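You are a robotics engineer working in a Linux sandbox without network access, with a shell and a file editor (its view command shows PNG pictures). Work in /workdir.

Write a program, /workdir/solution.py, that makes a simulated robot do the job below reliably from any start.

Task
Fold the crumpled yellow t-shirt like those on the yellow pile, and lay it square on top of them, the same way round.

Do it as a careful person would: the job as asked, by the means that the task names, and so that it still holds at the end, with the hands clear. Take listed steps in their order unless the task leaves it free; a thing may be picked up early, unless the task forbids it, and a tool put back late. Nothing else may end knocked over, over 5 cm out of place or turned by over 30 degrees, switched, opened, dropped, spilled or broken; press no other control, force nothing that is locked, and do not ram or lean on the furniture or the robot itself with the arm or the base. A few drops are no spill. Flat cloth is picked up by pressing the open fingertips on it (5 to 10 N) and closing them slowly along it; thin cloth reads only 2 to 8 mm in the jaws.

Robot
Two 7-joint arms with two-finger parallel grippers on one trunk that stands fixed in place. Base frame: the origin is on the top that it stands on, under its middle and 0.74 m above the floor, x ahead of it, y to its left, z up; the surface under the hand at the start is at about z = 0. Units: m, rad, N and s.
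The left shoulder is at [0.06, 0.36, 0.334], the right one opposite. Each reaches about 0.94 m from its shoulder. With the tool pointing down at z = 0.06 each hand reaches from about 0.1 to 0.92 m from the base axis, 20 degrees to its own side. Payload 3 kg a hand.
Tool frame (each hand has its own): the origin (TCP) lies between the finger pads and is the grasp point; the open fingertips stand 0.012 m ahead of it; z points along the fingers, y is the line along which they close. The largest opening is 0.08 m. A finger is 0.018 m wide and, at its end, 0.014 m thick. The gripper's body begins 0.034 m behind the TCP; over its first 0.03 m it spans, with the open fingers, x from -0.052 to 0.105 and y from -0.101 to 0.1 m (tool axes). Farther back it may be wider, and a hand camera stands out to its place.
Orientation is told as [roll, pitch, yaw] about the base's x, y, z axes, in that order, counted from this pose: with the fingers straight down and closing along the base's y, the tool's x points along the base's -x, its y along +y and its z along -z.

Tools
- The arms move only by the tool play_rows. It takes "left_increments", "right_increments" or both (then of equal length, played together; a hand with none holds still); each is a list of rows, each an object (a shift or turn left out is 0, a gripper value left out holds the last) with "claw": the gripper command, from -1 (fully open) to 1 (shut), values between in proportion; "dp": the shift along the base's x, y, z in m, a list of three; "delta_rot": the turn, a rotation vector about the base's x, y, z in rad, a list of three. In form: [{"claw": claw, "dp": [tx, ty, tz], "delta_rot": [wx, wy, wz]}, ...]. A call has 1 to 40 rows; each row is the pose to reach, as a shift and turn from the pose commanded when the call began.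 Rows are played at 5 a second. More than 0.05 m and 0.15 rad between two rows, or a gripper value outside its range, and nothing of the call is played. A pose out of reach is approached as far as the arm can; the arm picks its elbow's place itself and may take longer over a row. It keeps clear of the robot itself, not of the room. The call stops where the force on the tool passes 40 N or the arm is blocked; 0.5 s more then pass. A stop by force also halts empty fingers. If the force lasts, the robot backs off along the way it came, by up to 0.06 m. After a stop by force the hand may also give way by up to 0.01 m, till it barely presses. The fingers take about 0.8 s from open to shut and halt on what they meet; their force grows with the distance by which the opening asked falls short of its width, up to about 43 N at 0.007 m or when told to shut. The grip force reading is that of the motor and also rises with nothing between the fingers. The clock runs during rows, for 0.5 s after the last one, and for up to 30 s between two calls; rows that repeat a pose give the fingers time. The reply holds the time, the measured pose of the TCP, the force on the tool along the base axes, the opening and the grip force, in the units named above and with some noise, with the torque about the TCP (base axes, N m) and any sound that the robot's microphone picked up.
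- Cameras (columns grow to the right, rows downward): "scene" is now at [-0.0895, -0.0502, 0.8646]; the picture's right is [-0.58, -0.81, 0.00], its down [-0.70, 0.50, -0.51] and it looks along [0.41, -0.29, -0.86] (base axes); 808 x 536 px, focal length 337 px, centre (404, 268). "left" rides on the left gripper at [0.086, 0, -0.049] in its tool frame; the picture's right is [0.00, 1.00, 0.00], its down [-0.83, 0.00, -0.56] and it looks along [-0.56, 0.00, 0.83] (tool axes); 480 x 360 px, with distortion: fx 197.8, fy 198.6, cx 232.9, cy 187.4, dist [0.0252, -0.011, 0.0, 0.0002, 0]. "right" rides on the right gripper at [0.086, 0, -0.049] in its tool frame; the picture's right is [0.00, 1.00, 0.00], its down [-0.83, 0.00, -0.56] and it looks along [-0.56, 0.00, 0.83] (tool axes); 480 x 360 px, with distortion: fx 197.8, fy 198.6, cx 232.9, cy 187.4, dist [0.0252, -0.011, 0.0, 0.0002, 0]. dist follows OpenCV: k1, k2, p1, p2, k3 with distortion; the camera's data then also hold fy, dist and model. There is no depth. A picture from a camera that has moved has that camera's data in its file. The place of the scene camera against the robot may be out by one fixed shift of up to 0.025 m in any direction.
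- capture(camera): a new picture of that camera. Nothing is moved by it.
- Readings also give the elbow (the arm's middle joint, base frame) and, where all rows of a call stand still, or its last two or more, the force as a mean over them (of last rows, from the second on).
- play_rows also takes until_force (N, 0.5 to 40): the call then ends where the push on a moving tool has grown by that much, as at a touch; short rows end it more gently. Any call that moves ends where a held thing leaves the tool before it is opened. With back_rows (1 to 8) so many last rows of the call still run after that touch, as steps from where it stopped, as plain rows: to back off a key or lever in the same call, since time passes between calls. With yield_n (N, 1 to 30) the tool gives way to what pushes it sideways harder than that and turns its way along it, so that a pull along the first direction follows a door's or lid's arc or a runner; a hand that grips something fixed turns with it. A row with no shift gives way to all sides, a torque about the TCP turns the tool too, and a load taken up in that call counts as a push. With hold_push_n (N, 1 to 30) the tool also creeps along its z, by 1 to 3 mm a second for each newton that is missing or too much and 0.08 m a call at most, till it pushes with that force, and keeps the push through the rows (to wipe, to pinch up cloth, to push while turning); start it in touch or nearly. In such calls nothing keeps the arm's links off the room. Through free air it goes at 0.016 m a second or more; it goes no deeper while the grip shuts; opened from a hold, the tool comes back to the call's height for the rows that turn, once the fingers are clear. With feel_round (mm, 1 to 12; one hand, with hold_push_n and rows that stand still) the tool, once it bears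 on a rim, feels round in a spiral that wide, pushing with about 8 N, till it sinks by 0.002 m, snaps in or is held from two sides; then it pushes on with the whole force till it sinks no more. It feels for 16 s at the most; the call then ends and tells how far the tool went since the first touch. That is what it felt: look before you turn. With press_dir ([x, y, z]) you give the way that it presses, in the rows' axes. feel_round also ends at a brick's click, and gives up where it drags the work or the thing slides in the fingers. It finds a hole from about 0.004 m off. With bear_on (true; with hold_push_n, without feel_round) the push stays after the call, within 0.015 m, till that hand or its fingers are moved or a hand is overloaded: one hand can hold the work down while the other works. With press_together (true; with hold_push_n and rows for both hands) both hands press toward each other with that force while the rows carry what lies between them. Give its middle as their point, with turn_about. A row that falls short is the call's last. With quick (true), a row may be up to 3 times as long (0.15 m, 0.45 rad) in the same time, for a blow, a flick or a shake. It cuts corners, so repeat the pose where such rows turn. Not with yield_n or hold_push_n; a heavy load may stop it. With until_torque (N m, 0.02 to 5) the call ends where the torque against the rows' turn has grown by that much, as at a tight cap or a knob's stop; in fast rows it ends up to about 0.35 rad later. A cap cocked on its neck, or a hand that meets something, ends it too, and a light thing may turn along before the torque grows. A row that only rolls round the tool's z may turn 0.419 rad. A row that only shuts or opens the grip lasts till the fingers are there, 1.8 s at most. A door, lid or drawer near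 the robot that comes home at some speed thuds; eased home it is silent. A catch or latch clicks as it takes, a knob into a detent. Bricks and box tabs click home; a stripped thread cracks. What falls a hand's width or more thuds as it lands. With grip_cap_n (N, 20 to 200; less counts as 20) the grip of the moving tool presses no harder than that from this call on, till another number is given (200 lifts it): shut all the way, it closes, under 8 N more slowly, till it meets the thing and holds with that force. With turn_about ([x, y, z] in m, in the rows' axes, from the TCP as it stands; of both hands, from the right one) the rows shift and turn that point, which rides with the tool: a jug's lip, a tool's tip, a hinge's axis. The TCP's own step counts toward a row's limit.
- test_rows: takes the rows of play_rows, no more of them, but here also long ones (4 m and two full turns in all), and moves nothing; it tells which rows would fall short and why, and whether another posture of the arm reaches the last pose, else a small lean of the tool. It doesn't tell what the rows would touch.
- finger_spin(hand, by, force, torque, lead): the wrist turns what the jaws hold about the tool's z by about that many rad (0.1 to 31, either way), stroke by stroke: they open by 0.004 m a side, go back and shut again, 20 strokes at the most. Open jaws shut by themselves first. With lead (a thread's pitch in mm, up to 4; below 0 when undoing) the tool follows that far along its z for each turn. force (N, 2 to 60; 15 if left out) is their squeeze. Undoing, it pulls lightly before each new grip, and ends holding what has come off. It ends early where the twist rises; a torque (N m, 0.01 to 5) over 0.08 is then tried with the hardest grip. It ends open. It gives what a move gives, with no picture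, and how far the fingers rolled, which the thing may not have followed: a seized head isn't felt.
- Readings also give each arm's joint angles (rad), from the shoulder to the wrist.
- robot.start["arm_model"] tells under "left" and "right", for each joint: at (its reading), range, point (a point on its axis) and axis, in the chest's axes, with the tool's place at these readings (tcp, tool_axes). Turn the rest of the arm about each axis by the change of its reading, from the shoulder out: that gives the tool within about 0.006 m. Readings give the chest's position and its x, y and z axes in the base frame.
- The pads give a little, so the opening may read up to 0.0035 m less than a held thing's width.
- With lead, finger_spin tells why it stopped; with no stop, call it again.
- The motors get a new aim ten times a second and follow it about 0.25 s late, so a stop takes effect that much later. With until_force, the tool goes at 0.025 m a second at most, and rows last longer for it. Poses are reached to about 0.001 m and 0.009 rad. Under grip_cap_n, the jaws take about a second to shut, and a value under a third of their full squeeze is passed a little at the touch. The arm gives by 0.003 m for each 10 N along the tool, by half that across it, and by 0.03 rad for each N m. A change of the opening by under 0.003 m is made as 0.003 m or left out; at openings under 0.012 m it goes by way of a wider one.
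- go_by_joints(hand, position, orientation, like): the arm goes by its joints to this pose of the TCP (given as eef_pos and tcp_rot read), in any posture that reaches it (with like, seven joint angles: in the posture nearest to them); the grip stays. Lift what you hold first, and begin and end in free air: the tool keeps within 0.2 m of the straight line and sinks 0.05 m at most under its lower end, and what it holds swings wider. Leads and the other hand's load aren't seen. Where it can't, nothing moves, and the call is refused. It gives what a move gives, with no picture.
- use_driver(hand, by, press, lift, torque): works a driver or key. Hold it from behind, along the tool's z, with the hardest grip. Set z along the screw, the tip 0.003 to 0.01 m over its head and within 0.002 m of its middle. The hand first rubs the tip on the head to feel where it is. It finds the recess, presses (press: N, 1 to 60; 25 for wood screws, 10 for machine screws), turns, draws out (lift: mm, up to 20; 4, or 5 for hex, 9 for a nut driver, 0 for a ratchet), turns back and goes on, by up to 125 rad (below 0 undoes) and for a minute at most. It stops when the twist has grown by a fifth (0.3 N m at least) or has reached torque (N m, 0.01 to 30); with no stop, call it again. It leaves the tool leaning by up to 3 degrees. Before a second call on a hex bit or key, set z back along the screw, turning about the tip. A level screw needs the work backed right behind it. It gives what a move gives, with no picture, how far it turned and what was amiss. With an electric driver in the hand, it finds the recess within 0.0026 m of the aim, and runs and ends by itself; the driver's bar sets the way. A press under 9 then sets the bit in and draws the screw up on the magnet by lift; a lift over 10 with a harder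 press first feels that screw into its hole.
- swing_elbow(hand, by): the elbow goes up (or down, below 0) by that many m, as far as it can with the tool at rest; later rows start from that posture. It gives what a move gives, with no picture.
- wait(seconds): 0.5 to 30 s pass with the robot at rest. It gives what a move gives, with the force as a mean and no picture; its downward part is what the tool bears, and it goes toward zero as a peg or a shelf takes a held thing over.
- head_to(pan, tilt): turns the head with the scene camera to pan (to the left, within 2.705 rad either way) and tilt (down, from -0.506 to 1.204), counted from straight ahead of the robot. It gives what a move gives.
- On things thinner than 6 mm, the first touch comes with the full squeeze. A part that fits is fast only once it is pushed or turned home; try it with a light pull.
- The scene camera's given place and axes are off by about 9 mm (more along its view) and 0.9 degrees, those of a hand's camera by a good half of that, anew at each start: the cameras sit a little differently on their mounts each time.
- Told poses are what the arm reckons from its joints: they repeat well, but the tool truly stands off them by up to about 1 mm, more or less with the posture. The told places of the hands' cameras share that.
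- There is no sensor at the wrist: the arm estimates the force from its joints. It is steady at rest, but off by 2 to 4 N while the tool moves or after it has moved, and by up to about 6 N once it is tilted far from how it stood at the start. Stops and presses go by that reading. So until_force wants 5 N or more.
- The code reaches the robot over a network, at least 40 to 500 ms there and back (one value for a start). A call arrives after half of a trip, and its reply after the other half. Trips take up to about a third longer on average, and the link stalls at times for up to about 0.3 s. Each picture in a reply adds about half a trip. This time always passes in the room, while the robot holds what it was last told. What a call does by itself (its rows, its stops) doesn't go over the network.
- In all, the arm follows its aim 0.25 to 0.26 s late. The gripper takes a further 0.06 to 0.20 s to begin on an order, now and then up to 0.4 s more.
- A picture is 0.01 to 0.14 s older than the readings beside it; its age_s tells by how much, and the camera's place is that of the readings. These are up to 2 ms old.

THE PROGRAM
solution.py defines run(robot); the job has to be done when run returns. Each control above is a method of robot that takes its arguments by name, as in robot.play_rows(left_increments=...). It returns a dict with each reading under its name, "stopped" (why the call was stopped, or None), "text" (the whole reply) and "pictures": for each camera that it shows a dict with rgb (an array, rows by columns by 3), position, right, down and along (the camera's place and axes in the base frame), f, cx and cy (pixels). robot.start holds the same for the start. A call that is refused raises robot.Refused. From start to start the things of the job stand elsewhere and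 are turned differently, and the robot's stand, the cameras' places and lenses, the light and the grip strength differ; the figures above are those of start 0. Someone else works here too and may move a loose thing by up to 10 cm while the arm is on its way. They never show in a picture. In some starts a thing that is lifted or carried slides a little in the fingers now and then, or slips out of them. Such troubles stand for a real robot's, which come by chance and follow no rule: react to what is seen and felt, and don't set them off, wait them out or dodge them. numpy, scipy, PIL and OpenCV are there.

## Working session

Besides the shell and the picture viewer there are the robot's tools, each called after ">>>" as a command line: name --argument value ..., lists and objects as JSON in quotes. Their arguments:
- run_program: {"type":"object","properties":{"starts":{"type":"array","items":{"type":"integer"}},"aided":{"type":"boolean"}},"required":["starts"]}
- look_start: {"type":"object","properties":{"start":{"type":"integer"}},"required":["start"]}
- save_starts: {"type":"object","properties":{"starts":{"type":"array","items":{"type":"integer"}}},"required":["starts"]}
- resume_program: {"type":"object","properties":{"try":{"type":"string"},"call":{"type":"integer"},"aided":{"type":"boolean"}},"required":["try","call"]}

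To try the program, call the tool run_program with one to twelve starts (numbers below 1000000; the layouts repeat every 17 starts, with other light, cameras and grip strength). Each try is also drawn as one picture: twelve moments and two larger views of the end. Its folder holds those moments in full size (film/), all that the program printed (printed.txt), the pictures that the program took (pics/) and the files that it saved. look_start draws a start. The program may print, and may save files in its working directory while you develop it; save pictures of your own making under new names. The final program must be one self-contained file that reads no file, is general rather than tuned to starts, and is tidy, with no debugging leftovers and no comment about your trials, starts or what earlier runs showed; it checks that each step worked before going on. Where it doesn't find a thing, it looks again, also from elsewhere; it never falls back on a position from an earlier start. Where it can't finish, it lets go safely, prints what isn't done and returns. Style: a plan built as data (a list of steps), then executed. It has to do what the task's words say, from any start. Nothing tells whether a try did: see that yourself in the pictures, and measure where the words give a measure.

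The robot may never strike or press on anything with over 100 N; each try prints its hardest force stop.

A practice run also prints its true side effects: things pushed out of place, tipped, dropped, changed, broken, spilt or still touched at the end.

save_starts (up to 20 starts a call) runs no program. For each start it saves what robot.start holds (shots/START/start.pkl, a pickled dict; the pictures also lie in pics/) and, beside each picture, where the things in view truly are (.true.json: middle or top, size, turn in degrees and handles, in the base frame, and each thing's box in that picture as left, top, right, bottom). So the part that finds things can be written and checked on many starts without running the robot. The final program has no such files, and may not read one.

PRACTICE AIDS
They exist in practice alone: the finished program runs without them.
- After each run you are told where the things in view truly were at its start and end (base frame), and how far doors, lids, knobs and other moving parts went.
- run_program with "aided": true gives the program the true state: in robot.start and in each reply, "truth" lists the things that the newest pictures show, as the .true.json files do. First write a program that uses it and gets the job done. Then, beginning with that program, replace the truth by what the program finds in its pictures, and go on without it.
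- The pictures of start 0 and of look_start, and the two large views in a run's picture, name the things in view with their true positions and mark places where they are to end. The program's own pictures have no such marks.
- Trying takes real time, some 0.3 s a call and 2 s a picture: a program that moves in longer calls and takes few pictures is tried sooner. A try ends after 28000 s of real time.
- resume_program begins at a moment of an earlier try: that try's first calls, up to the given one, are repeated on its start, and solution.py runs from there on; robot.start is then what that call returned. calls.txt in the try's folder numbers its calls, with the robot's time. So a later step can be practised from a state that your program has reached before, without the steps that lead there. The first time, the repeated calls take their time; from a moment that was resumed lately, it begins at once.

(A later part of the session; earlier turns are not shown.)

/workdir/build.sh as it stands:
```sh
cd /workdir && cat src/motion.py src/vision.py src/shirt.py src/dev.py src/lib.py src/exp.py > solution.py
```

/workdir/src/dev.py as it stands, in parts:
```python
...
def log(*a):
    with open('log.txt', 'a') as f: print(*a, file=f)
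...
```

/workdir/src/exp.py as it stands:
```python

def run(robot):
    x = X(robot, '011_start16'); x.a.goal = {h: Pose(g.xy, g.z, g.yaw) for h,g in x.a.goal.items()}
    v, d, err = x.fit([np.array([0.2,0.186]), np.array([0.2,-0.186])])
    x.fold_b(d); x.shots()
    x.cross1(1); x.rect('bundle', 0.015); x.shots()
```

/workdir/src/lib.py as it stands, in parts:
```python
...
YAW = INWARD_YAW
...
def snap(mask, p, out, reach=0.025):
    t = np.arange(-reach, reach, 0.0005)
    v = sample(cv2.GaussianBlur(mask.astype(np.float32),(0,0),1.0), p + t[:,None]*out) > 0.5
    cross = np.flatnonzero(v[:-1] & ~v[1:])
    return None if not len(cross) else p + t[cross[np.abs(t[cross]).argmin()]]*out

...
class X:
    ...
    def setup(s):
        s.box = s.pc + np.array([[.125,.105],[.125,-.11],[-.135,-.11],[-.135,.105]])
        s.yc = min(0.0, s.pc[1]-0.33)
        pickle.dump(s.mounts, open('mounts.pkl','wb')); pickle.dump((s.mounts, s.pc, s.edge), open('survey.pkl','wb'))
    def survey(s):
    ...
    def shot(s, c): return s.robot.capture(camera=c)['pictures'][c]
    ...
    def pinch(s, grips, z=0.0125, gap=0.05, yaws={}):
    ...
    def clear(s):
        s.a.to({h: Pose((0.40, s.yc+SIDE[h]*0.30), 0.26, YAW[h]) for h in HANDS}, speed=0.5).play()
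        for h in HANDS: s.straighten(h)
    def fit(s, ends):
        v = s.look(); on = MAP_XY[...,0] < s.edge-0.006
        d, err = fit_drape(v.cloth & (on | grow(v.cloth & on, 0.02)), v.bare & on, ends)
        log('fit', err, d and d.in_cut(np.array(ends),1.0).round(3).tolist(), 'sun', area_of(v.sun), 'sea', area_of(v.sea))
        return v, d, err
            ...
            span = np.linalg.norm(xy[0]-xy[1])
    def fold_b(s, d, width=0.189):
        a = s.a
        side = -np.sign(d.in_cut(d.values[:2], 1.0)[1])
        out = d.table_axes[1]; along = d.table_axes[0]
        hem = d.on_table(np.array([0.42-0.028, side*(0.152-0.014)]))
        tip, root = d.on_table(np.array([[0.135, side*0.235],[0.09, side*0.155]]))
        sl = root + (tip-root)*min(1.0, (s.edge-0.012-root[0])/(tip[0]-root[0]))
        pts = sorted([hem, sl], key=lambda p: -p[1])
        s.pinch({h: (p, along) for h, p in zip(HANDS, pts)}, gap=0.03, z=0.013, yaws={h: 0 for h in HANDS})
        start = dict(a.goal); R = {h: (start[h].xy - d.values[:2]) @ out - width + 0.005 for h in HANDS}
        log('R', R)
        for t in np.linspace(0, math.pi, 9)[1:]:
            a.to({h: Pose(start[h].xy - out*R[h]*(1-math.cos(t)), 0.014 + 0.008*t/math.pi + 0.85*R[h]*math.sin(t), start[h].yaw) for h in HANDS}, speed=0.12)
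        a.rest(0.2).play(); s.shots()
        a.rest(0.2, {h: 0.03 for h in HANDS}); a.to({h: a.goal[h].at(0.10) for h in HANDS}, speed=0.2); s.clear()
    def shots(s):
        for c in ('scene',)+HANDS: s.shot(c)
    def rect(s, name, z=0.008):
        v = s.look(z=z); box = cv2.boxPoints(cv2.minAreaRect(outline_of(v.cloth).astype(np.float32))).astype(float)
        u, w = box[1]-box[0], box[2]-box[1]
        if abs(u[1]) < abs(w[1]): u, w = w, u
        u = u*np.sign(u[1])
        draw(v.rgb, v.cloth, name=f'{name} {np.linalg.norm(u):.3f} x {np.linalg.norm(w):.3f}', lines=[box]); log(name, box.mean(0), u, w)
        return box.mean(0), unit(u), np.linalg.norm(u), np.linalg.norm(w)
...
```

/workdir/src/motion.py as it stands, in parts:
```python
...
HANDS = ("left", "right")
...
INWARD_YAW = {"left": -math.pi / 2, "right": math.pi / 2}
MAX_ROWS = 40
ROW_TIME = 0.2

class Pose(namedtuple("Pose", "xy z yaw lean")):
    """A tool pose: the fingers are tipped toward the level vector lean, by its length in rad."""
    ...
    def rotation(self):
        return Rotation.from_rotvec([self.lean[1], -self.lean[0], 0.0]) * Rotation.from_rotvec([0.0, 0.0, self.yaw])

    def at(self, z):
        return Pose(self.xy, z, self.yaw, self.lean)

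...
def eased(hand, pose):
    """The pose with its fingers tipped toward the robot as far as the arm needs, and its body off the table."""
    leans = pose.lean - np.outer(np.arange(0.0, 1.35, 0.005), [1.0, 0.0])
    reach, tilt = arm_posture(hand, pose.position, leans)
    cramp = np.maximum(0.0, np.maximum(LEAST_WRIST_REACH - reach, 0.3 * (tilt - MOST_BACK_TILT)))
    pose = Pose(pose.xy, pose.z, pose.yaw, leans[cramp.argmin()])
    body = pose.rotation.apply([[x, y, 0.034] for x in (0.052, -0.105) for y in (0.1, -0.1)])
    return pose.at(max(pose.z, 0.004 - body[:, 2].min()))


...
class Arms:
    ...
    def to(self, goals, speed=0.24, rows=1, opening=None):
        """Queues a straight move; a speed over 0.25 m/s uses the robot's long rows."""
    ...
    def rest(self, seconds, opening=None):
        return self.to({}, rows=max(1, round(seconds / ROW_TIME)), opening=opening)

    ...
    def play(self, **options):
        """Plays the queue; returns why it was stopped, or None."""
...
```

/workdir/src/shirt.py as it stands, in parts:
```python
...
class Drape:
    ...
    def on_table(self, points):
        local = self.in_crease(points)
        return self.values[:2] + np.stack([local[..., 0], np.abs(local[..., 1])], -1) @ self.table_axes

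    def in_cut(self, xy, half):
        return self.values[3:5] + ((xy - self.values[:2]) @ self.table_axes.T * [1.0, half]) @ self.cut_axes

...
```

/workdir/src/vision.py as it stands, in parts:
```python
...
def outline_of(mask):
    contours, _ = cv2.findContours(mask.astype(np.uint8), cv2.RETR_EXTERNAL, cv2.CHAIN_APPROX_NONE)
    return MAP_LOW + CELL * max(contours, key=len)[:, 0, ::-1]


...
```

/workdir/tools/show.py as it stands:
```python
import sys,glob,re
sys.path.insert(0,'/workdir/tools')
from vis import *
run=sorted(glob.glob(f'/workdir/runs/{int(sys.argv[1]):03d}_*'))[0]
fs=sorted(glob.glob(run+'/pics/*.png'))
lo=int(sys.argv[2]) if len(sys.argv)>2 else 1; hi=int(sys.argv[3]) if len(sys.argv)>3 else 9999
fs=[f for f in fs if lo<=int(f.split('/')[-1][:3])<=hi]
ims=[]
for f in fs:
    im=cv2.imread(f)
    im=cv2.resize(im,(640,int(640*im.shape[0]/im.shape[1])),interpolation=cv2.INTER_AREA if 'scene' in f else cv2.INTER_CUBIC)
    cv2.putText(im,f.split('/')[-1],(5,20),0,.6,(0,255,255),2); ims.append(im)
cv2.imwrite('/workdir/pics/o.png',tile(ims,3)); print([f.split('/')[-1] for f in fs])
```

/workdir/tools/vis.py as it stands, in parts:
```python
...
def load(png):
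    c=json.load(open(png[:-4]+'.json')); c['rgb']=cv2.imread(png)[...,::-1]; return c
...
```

View /workdir/pics/o.png

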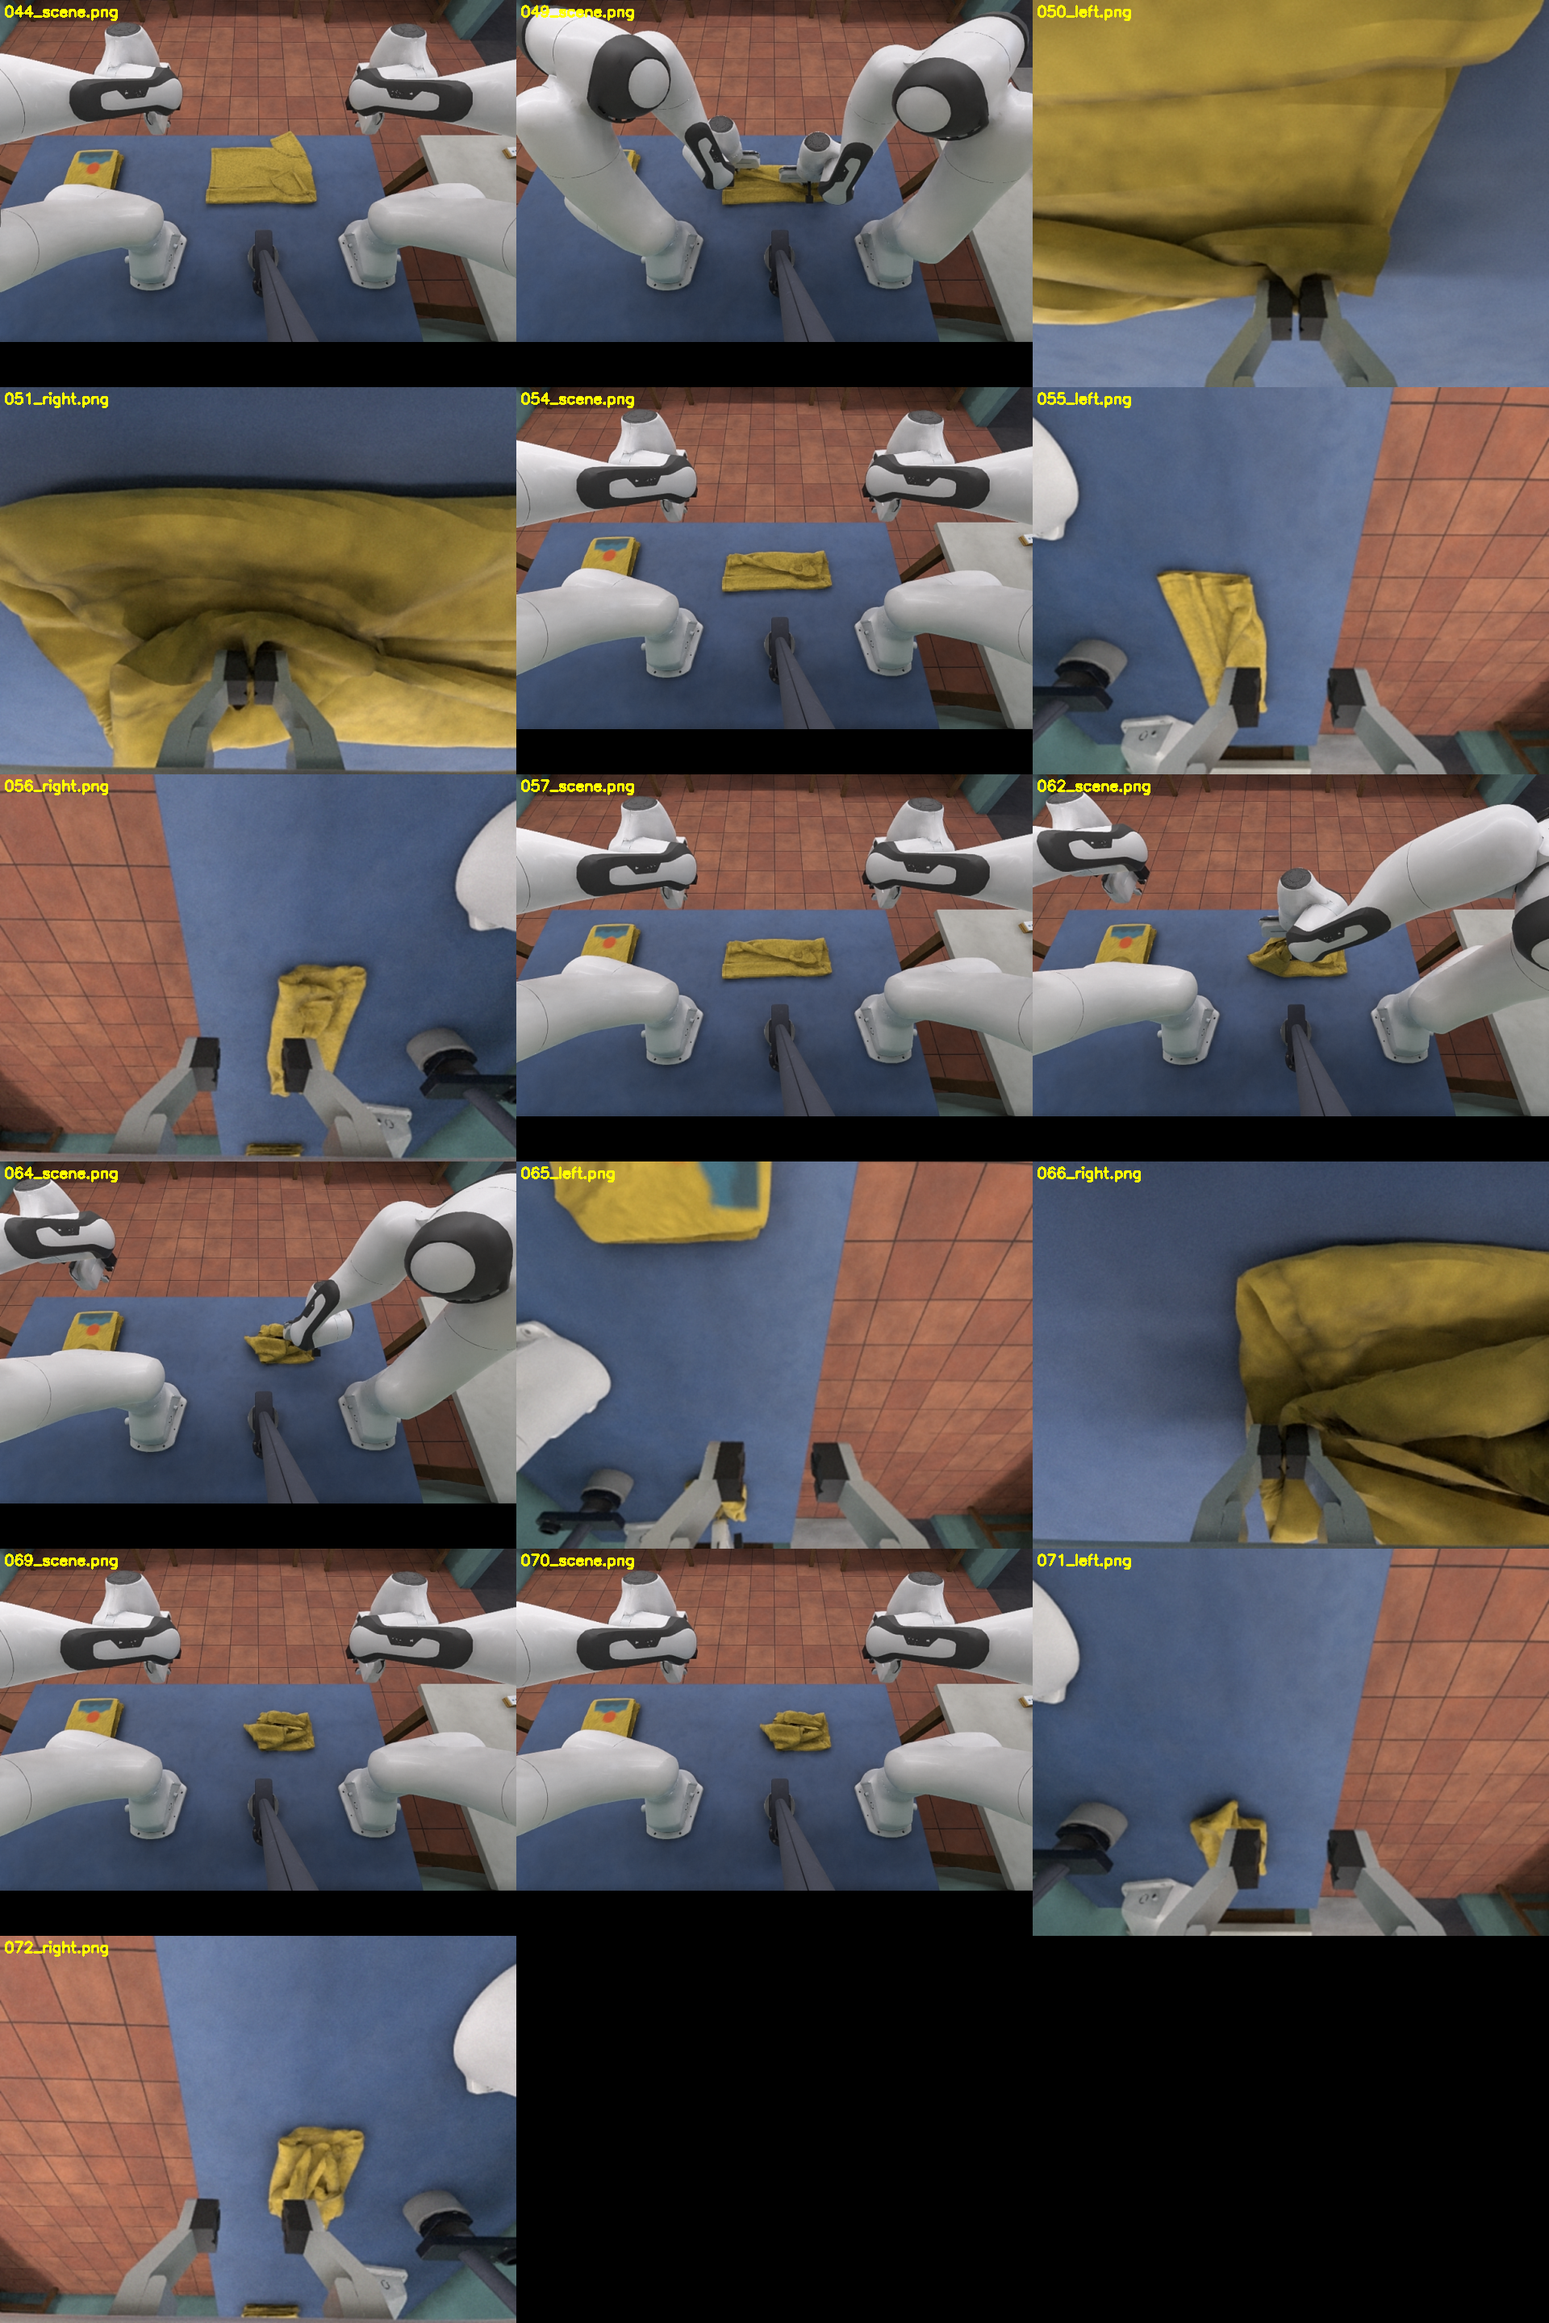

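```bash
cd /workdir && python3 tools/zoom.py - 0.008 0.14 0.46 -0.26 0.26 runs/012_start16/pics/{054_scene,055_left,056_right,069_scene,072_right}.png; cp pics/o.png pics/o1.png; python3 - <<'E'
import cv2,numpy as np
a=[cv2.imread(f'/workdir/runs/012_start16/pics/{n}.png') for n in ('050_left','051_right')]
cv2.imwrite('/workdir/pics/o2.png',cv2.resize(np.hstack(a),None,fx=1.8,fy=1.8,interpolation=cv2.INTER_CUBIC))
E
```

```text
(no output)
```

View /workdir/pics/o1.png

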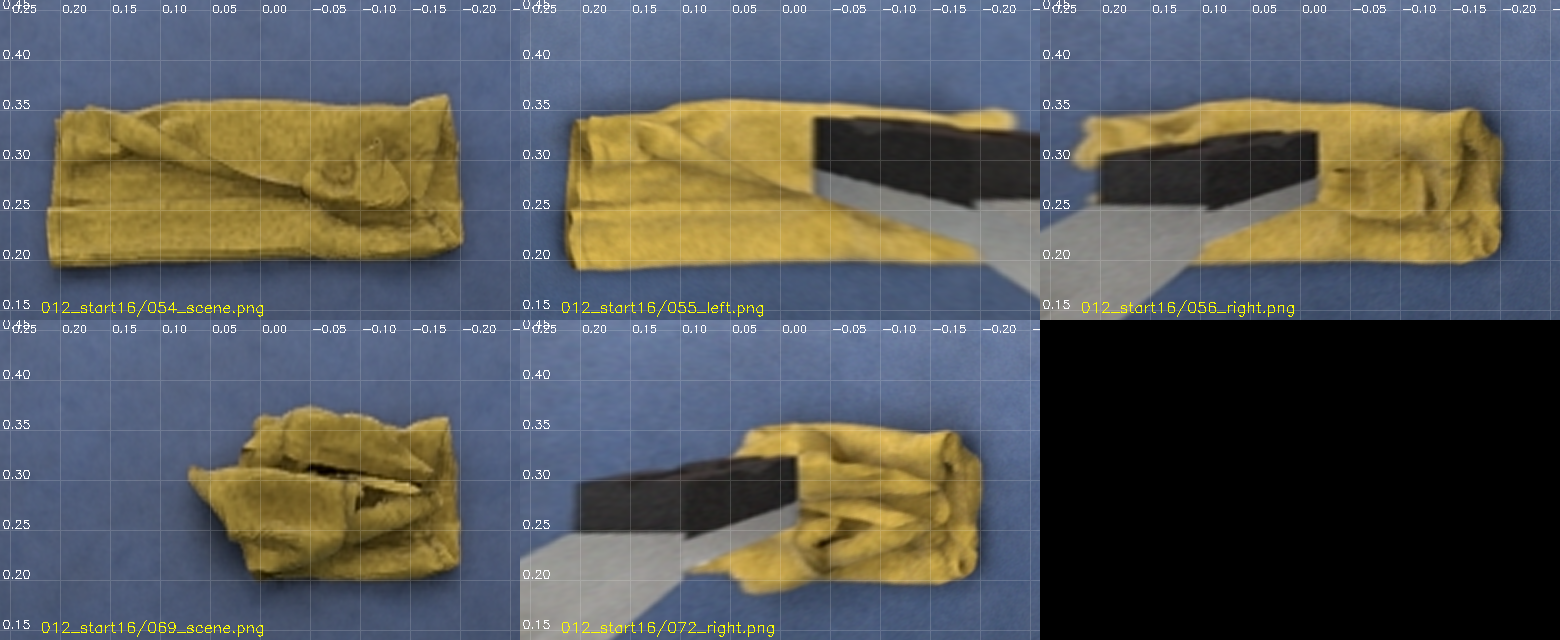

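View /workdir/pics/o2.png

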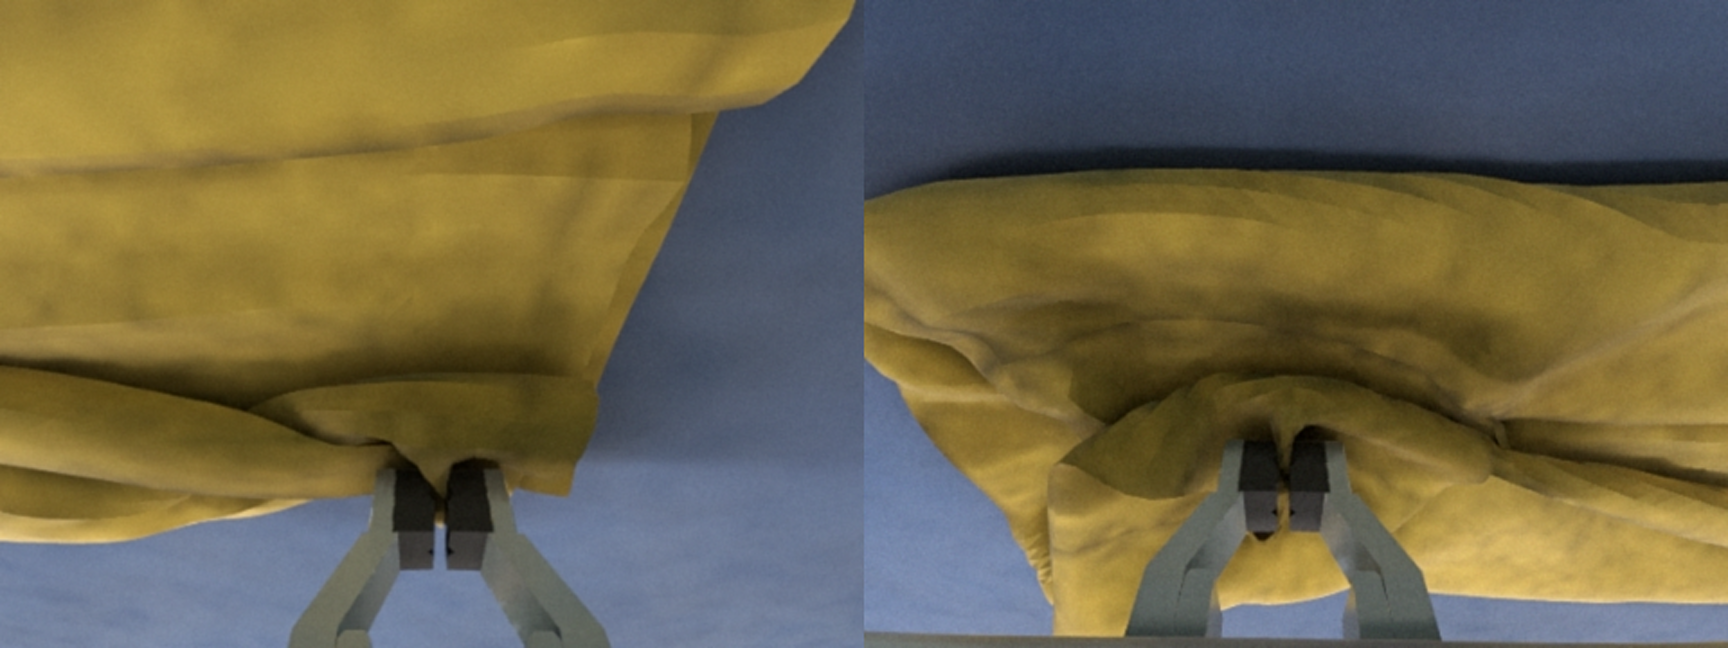

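```bash
cd /workdir && python3 - <<'E'
s=open('src/motion.py').read()
s=s.replace('''    body = pose.rotation.apply([[x, y, 0.034] for x in (0.052, -0.105) for y in (0.1, -0.1)])
    return pose.at(max(pose.z, 0.004 - body[:, 2].min()))''','''    body = pose.rotation.apply([[x, y, 0.034] for x in (0.052, -0.105) for y in (0.1, -0.1)])
    over_table = pose.xy[0] + body[:, 0] < EDGE[0] + 0.02
    return pose.at(np.max(0.004 - body[over_table, 2], initial=pose.z))''')
s=s.replace('MAX_ROWS = 40','MAX_ROWS = 40\nEDGE = [0.6]')
open('src/motion.py','w').write(s)
s=open('src/lib.py').read()
s=s.replace("        s.yc = min(0.0, s.pc[1]-0.33)\n","        s.yc = min(0.0, s.pc[1]-0.33); EDGE[0] = s.edge\n")
i=s.index('    def fold_b('); j=s.index('    def shots(')
s=s[:i]+'''    def fold_b(s, v, d, width=0.189):
        a = s.a
        side = -np.sign(d.in_cut(d.values[:2], 1.0)[1])
        out = d.table_axes[1]; along = d.table_axes[0]
        hem = snap(v.cloth, d.on_table(np.array([0.42-0.012, side*0.152])), out)
        pts = outline_of(v.cloth); tip = pts[pts[:,0] > pts[:,0].max()-0.008].mean(0); tip[0] = pts[:,0].max()
        hh, sh = HANDS if hem[1] > tip[1] else HANDS[::-1]
        log('hem', hem, 'tip', tip, 'edge', s.edge)
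        clip = Pose((s.edge+0.016, tip[1]), 0.0, YAW[sh], (-math.pi/2, 0))
        a.to({sh: Pose((s.edge+0.08, tip[1]), 0.14, YAW[sh], clip.lean)}, speed=0.5, opening={sh: 0.06})
        a.to({sh: Pose((s.edge+0.08, tip[1]), 0.0, YAW[sh], clip.lean)}, speed=0.24).rest(0.2).to({sh: clip}, speed=0.1).rest(0.2).play()
        s.shot(sh)
        a.rest(0.2, {sh: 0}).play(); s.shot(sh)
        s.pinch({hh: (hem-0.006*out, out)}, gap=0.04, z=0.0125)
        s.shot(hh)
        start = dict(a.goal)
        R = {hh: (hem - d.values[:2]) @ out - width, sh: (tip - d.values[:2]) @ out - width}
        log('R', R)
        for t in np.linspace(0, math.pi, 9)[1:]:
            g = {}
            for h, p in ((hh, hem), (sh, tip)):
                r = R[h] - 0.012; c = p - out*R[h]
                lean = start[h].lean*max(0, 1-t/(math.pi/2)) + out*0.3*max(0, t/(math.pi/2)-1)
                r0 = (start[h].xy - c) @ out
                rr = r0 + (r - 0.008 - r0)*t/math.pi
                g[h] = Pose(c + out*rr*math.cos(t), start[h].z + (0.026-start[h].z)*t/math.pi + 0.85*rr*math.sin(t), start[h].yaw, lean)
            a.to(g, speed=0.12)
            if abs(t-math.pi/2) < 0.01: a.rest(0.2).play(); s.shots()
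        a.rest(0.2).play(); s.shots()
        a.rest(0.2, {h: 0.03 for h in HANDS}).play(); s.shots()
        a.to({h: Pose(a.goal[h].xy-0.02*out, 0.10, a.goal[h].yaw) for h in HANDS}, speed=0.2); s.clear()
'''+s[j:]
open('src/lib.py','w').write(s)
open('src/exp.py','w').write('''
def run(robot):
    x = X(robot, '011_start16')
    v, d, err = x.fit([np.array([0.2,0.186]), np.array([0.2,-0.186])])
    x.fold_b(v, d); x.shots(); x.rect('strip')
''')
E
sh build.sh
```

```text
(no output)
```

>>> resume_program --try "011_start16" --call 35 --aided true

```text
start 16: the program ran to its end; ended at 76 s after 25 calls; force stops 0; side effects: none; picture: runs/013_start16/film.png
truly, at the start (base frame, m): yellow t-shirt middle [0.262, 0.241, 0.026], its own corners (two of the hem, then the upper outer ends) [[0.245, 0.25, 0.001], [0.271, 0.188, 0.001], [0.288, 0.149, 0.005], [0.207, 0.323, 0.001]], the middle of its top edge [0.247, 0.127, 0.001], 24% lying open; folded yellow t-shirt middle [0.305, 0.655, 0.031], turned 91.0 degrees; folded yellow t-shirt middle [0.295, 0.651, 0.01], turned 89.0 degrees
truly, at the end (base frame, m): yellow t-shirt middle [0.312, -0.013, 0.006], its own corners (two of the hem, then the upper outer ends) [[0.257, 0.215, 0.007], [0.373, 0.207, 0.013], [0.518, -0.118, 0.004], [0.337, -0.122, 0.015]], the middle of its top edge [0.273, -0.198, 0.002], 66% lying open; folded yellow t-shirt middle [0.305, 0.655, 0.031], turned 91.0 degrees; folded yellow t-shirt middle [0.295, 0.651, 0.01], turned 89.0 degrees
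```

```bash
cd /workdir && cat > tools/lg.sh <<'E'
grep -v " T \[" /workdir/runs/$1/log.txt | grep -v "  q[lr] " | grep -v "^#.*capture" | grep -v "\['stops so far[^']*'\]" | cut -c1-220
E
sh tools/lg.sh 013_start16; sed -i 's/im=cv2.resize(im,(640,int(640\*im.shape\[0\]\/im.shape\[1\])),/im=im[90:390,200:600] if "scene" in f else im; im=cv2.resize(im,(480,360),/; s/tile(ims,3)/tile(ims,4)/' tools/show.py; python3 tools/show.py 13 45
```

```text
fit 0.004332226615806352 [[0.397, 0.094], [0.025, 0.076]] sun 0.0 sea 0.0
hem [0.44255548 0.18543737] tip [ 0.528 -0.122] edge 0.504
#2 play_rows  real 5 clock 58.4 
      r [0.5632, -0.1415, 0.1532] [1.395, -0.002, 1.571] F[-1.1, -0.2, -0.8] w0.0605 g0.1
#4 play_rows  real 6 clock 59.8 
      r [0.5632, -0.1416, 0.1533] [1.395, -0.002, 1.571] F[-0.8, -0.2, -1.1] w0.0 g21.8
#6 play_rows  real 10 clock 62.3 
      l [0.4371, 0.185, 0.0143] [-0.007, 0.0, -1.574] F[-2.1, -0.8, 12.5] w0.0407 g0.6
#7 play_rows  real 14 clock 63.8 
      l [0.4369, 0.1849, 0.0153] [-0.004, 0.0, -1.574] F[-1.3, -0.9, 3.7] w0.0022 g28.1
R {'left': np.float64(0.05409813723984866), 'right': np.float64(0.14002428049315957)}
#9 play_rows  real 28 clock 67.9 
      l [0.3882, 0.1851, 0.0541] [-0.004, 0.0, -1.576] F[-0.5, -0.4, 0.7] w0.0022 g27.2
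      r [0.388, -0.1225, 0.2154] [0.002, -0.002, 1.567] F[0.7, -1.2, 0.1] w0.0 g22.2
#13 play_rows  real 42 clock 71.4 
      l [0.354, 0.1857, 0.0262] [0.297, 0.0, -1.574] F[0.2, -2.1, -0.8] w0.0022 g27.7
      r [0.2674, -0.1222, 0.0258] [-0.047, -0.004, 1.572] F[-0.7, -0.4, 0.1] w0.0 g22.2
#17 play_rows  real 49 clock 72.9 
      l [0.354, 0.1856, 0.0262] [0.297, 0.0, -1.574] F[0.2, -2.0, -0.9] w0.0301 g0.1
      r [0.2674, -0.1222, 0.0258] [-0.047, -0.004, 1.572] F[-0.6, -0.2, 0.3] w0.0299 g0.1
#21 play_rows  real 56 clock 75.2 
      l [0.3996, 0.2999, 0.2599] [-0.003, -0.003, -1.573] F[-0.9, -2.8, 1.1] w0.0301 g0.1
      r [0.3998, -0.3, 0.2601] [0.002, -0.01, 1.567] F[0.1, -0.2, -0.7] w0.0299 g0.1
strip [0.36124957 0.00397243] [0.00732636 0.42004672] [ 0.32930684 -0.00574374]
['045_scene.png', '047_right.png', '050_right.png', '053_left.png', '056_scene.png', '057_left.png', '058_right.png', '060_scene.png', '061_left.png', '062_right.png', '064_scene.png', '065_left.png', '066_right.png', '068_scene.png', '069_left.png', '070_right.png', '071_scene.png']
```

View /workdir/pics/o.png

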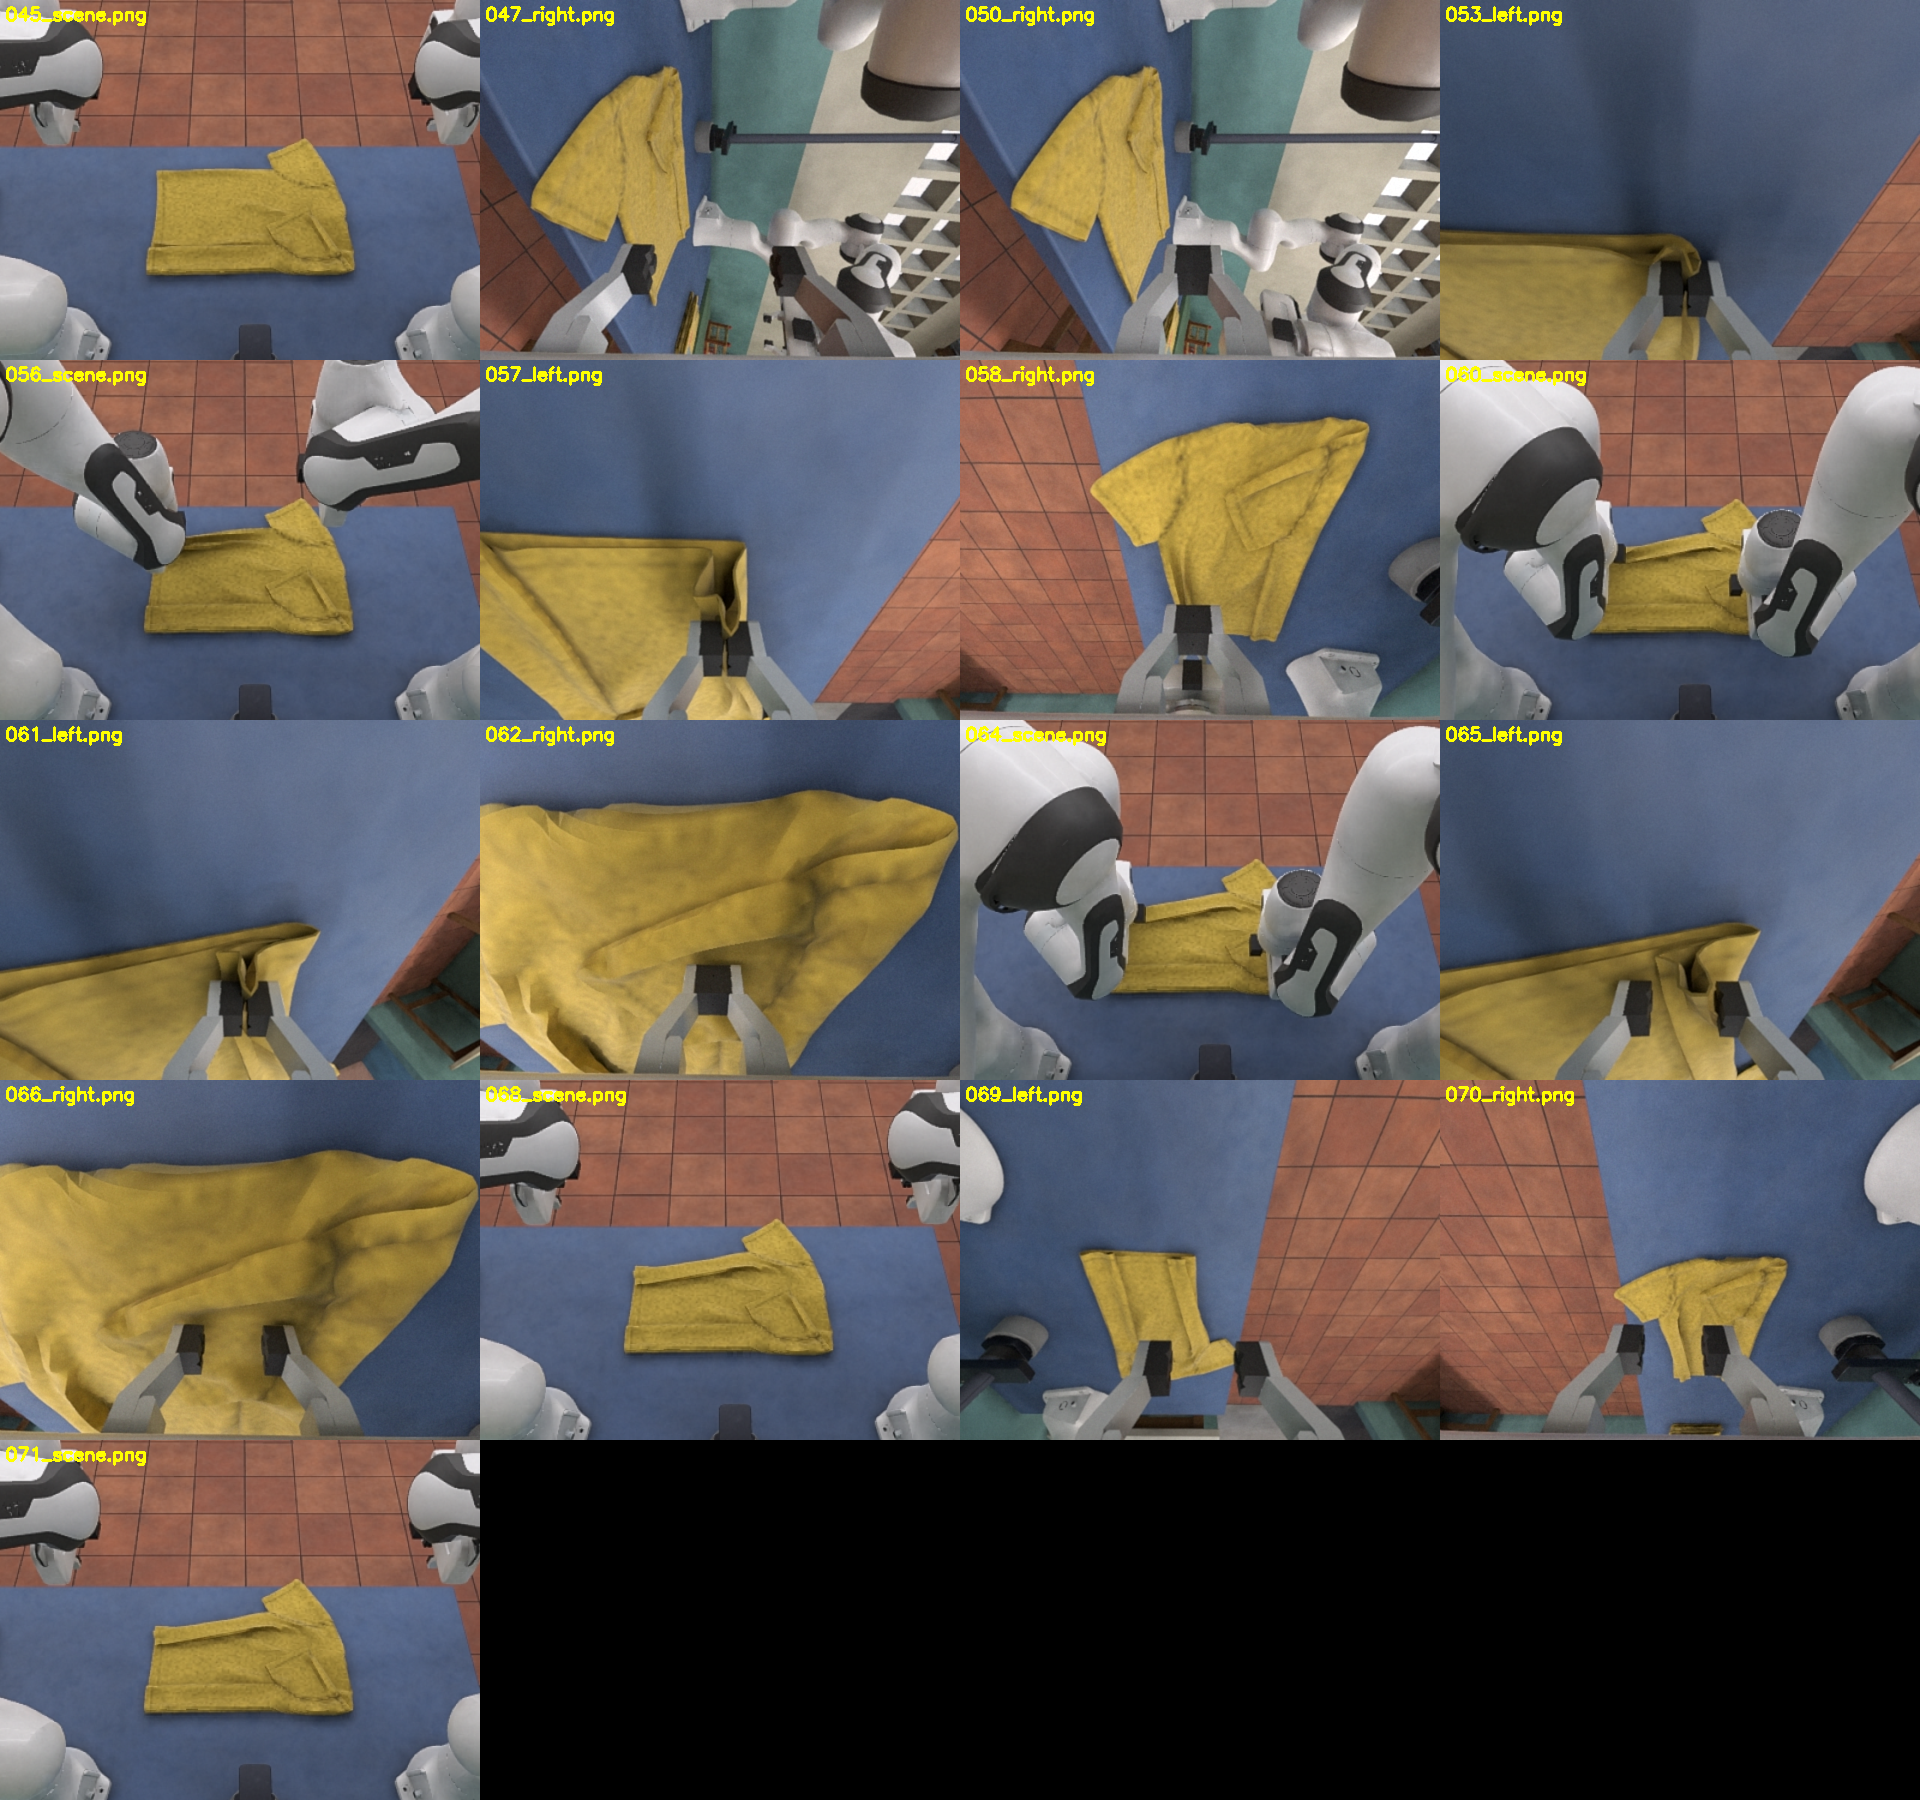

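```bash
cd /workdir && sed -n 1,12p runs/013_start16/log.txt | cut -c1-400; cat tools/kin.py | head -70; python3 - <<'E'
import pickle
s=pickle.load(open('/workdir/shots/0/start.pkl','rb'))
for h in ('left','right'):
    print(h,[ (j['range']) for j in s['arm_model'][h]['joints']] if 'joints' in s['arm_model'][h] else s['arm_model'][h])
E
```

```text
#1 capture scene real 1 clock None 
fit 0.004332226615806352 [[0.397, 0.094], [0.025, 0.076]] sun 0.0 sea 0.0
hem [0.44255548 0.18543737] tip [ 0.528 -0.122] edge 0.504
#2 play_rows  real 5 clock 58.4 
      r [0.5632, -0.1415, 0.1532] [1.395, -0.002, 1.571] F[-1.1, -0.2, -0.8] w0.0605 g0.1
        qr [0.22, 1.367, 0.105, 0.548, 0.4, 2.557, -1.087]
      ['stops so far: 1, the hardest at 40 N']
      T [[0.252, 0.21, 0.008], [0.432, 0.206, 0.003], [0.518, -0.137, 0.003], [0.336, -0.123, 0.015]] neck [0.273, -0.197, 0.002] open 0.72 top 0.022
#3 capture right real 5 clock None 
#4 play_rows  real 6 clock 59.8 
      r [0.5632, -0.1416, 0.1533] [1.395, -0.002, 1.571] F[-0.8, -0.2, -1.1] w0.0 g21.8
        qr [0.218, 1.367, 0.106, 0.548, 0.4, 2.557, -1.086]
import pickle, numpy as np
from scipy.spatial.transform import Rotation as R
AM=pickle.load(open('/workdir/shots/0/start.pkl','rb'))['arm_model']
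def fk(h,q):
    m=AM[h]; P=np.array(m['point']+[m['tcp']]); A=np.array(m['axis'])
    for i in range(7):
        r=R.from_rotvec(A[i]/np.linalg.norm(A[i])*(q[i]-m['at'][i])); P[i+1:]=P[i]+r.apply(P[i+1:]-P[i]); 
        if i<6: A[i+1:]=r.apply(A[i+1:])
    return P+[0,0,.334]
if __name__=='__main__':
    np.set_printoptions(precision=3,suppress=True)
    print(fk('left',[2.738, 1.052, -1.587, 3.03, 1.489, 1.066, -1.838]))
    print(fk('right',[0.305, -0.735, -0.113, 2.869, -0.087, 1.007, -1.304]))
left {'at': [0.5524, 0.51836, 0.03962, 1.48894, -0.02164, 1.13481, 0.59655], 'range': [[-2.86234, 2.86234], [-1.72788, 1.72788], [-2.86234, 2.86234], [0.10472, 3.03687], [-2.86234, 2.86234], [-0.57596, 3.12414], [-3.64774, 2.07694]], 'point': [[0.06, 0.36, 0.0], [0.06, 0.36, 0.0], [0.1933, 0.2778, 0.2745], [0.2525, 0.2375, 0.2337], [0.5704, 0.024, 0.1463], [0.5704, 0.024, 0.1463], [0.6432, -0.0254, 0.0393]], 'axis': [[0.0, 0.0, -1.0], [0.5248, 0.8512, 0.0], [-0.4217, 0.26, -0.8686], [0.5537, 0.8325, -0.0196], [-0.7501, 0.5088, 0.4224], [0.5613, 0.8276, -0.0001], [0.0001, 0.0001, 1.0]], 'slides': [False, False, False, False, False, False, False], 'tcp': [0.6432, -0.0254, -0.0607], 'tool_axes': [[-1.0, -0.0006, 0.0001], [-0.0006, 1.0, -0.0001], [-0.0001, -0.0001, -1.0]]}
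right {'at': [-0.4475, -0.63303, 0.00681, 2.68152, 0.00401, 1.09327, -0.44401], 'range': [[-2.86234, 2.86234], [-1.72788, 1.72788], [-2.86234, 2.86234], [0.10472, 3.03687], [-2.86234, 2.86234], [-0.57596, 3.12414], [-3.64774, 2.07694]], 'point': [[0.06, -0.36, 0.0], [0.06, -0.36, 0.0], [-0.1085, -0.2791, 0.2548], [-0.0483, -0.3074, 0.3036], [0.294, -0.4699, 0.2004], [0.294, -0.4699, 0.2004], [0.3734, -0.5077, 0.0933]], 'axis': [[0.0, 0.0, 1.0], [0.4328, 0.9015, 0.0], [-0.5334, 0.2561, 0.8062], [0.4278, 0.9038, -0.004], [0.8019, -0.3816, -0.4597], [0.4295, 0.9031, -0.0005], [-0.0004, -0.0003, -1.0]], 'slides': [False, False, False, False, False, False, False], 'tcp': [0.3734, -0.5077, -0.0067], 'tool_axes': [[-1.0, -0.0001, 0.0004], [-0.0001, 1.0, -0.0003], [-0.0004, -0.0003, -1.0]]}
```

```bash
cd /workdir && python3 - <<'E'
s=open('src/lib.py').read()
s=s.replace('''clip = Pose((s.edge+0.016, tip[1]), 0.0, YAW[sh], (-math.pi/2, 0))
        a.to({sh: Pose((s.edge+0.08, tip[1]), 0.14, YAW[sh], clip.lean)}, speed=0.5, opening={sh: 0.06})
        a.to({sh: Pose((s.edge+0.08, tip[1]), 0.0, YAW[sh], clip.lean)}, speed=0.24).rest(0.2).to({sh: clip}, speed=0.1).rest(0.2).play()''',
'''clip = Pose((s.edge+0.015, tip[1]), 0.007, YAW[sh], (-1.0, 0))
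        a.to({sh: Pose((s.edge+0.05, tip[1]), 0.12, YAW[sh], clip.lean)}, speed=0.5, opening={sh: 0.05})
        a.to({sh: Pose((s.edge+0.045, tip[1]), 0.012, YAW[sh], clip.lean)}, speed=0.24).rest(0.2).to({sh: clip}, speed=0.1).rest(0.2).play()''')
s=s.replace("s.pinch({hh: (hem-0.006*out, out)}, gap=0.04, z=0.0125)","s.pinch({hh: (hem+0.002*out, out)}, gap=0.03, z=0.0125)")
open('src/lib.py','w').write(s)
E
sh build.sh
```

```text
(no output)
```

>>> resume_program --try "011_start16" --call 35 --aided true

```text
start 16: the program ran to its end; ended at 76 s after 26 calls; force stops 0; side effects: none; picture: runs/014_start16/film.png
truly, at the start (base frame, m): yellow t-shirt middle [0.262, 0.241, 0.026], its own corners (two of the hem, then the upper outer ends) [[0.245, 0.25, 0.001], [0.271, 0.188, 0.001], [0.288, 0.149, 0.005], [0.207, 0.323, 0.001]], the middle of its top edge [0.247, 0.127, 0.001], 24% lying open; folded yellow t-shirt middle [0.305, 0.655, 0.031], turned 91.0 degrees; folded yellow t-shirt middle [0.295, 0.651, 0.01], turned 89.0 degrees
truly, at the end (base frame, m): yellow t-shirt middle [0.294, -0.017, 0.007], its own corners (two of the hem, then the upper outer ends) [[0.255, 0.213, 0.007], [0.446, 0.171, 0.002], [0.254, -0.133, 0.015], [0.337, -0.122, 0.013]], the middle of its top edge [0.274, -0.198, 0.002], 56% lying open; folded yellow t-shirt middle [0.305, 0.655, 0.031], turned 91.0 degrees; folded yellow t-shirt middle [0.295, 0.651, 0.01], turned 89.0 degrees
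```

```bash
cd /workdir; sh tools/lg.sh 014_start16;  python3 tools/show.py 14 46 70
```

```text
fit 0.004332226615806352 [[0.397, 0.094], [0.025, 0.076]] sun 0.0 sea 0.0
hem [0.44255548 0.18543737] tip [ 0.528 -0.122] edge 0.504
#2 play_rows  real 4 clock 58.6 
      r [0.5191, -0.122, 0.0072] [0.998, 0.0, 1.573] F[-0.7, -0.6, -1.4] w0.0506 g0.1
#4 play_rows  real 8 clock 59.9 
      r [0.5187, -0.122, 0.0096] [1.002, -0.002, 1.572] F[-1.9, -1.5, 4.4] w0.0026 g27.3
#6 play_rows  real 17 clock 62.4 
      l [0.4446, 0.1857, 0.0148] [-0.005, 0.0, -1.574] F[-2.5, -0.9, 8.4] w0.0306 g0.3
#7 play_rows  real 23 clock 63.8 
      l [0.4449, 0.1852, 0.0151] [0.002, 0.0, -1.575] F[-1.6, -0.6, 4.9] w0.0 g22.0
R {'left': np.float64(0.05409813723984866), 'right': np.float64(0.14002428049315957)}
#9 play_rows  real 36 clock 67.1 
      l [0.388, 0.1855, 0.0577] [0.002, 0.0, -1.575] F[-0.1, -0.8, 0.7] w0.0 g22.0
      r [0.3875, -0.1216, 0.123] [0.003, -0.002, 1.574] F[0.2, -0.2, -0.1] w0.0024 g28.2
#13 play_rows  real 47 clock 69.8 
      l [0.3543, 0.1858, 0.0259] [0.297, 0.002, -1.576] F[0.7, -0.4, 1.2] w0.0 g22.0
      r [0.2675, -0.1217, 0.0262] [-0.052, 0.0, 1.571] F[-1.4, -0.9, -1.1] w0.0026 g28.3
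#17 play_rows  real 56 clock 71.3 
      l [0.3542, 0.1858, 0.0259] [0.295, 0.002, -1.576] F[0.7, -0.4, 1.3] w0.0299 g0.0
      r [0.2675, -0.1218, 0.0262] [-0.052, 0.002, 1.571] F[-1.4, -0.9, -1.3] w0.0295 g0.1
#21 play_rows  real 64 clock 73.8 
      l [0.3998, 0.3003, 0.2598] [0.002, -0.002, -1.573] F[0.1, -2.0, 1.1] w0.0299 g0.1
      r [0.3993, -0.3002, 0.26] [-0.002, -0.005, 1.574] F[0.1, 0.4, -0.8] w0.0297 g0.1
#22 go_by_joints  real 65 clock 75.1 
      l [0.3999, 0.3, 0.2597] [0.002, 0.0, -1.571] F[0.1, -2.0, 1.1] w0.0299 g0.0
      r [0.3993, -0.3004, 0.2605] [-0.004, 0.0, 1.572] F[0.7, -0.7, -0.6] w0.0297 g0.0
strip [0.32283699 0.00438517] [0.00276971 0.41822004] [ 0.25222732 -0.00167039]
['047_right.png', '050_right.png', '053_left.png', '056_scene.png', '057_left.png', '058_right.png', '060_scene.png', '061_left.png', '062_right.png', '064_scene.png', '065_left.png', '066_right.png', '069_scene.png', '070_left.png']
```

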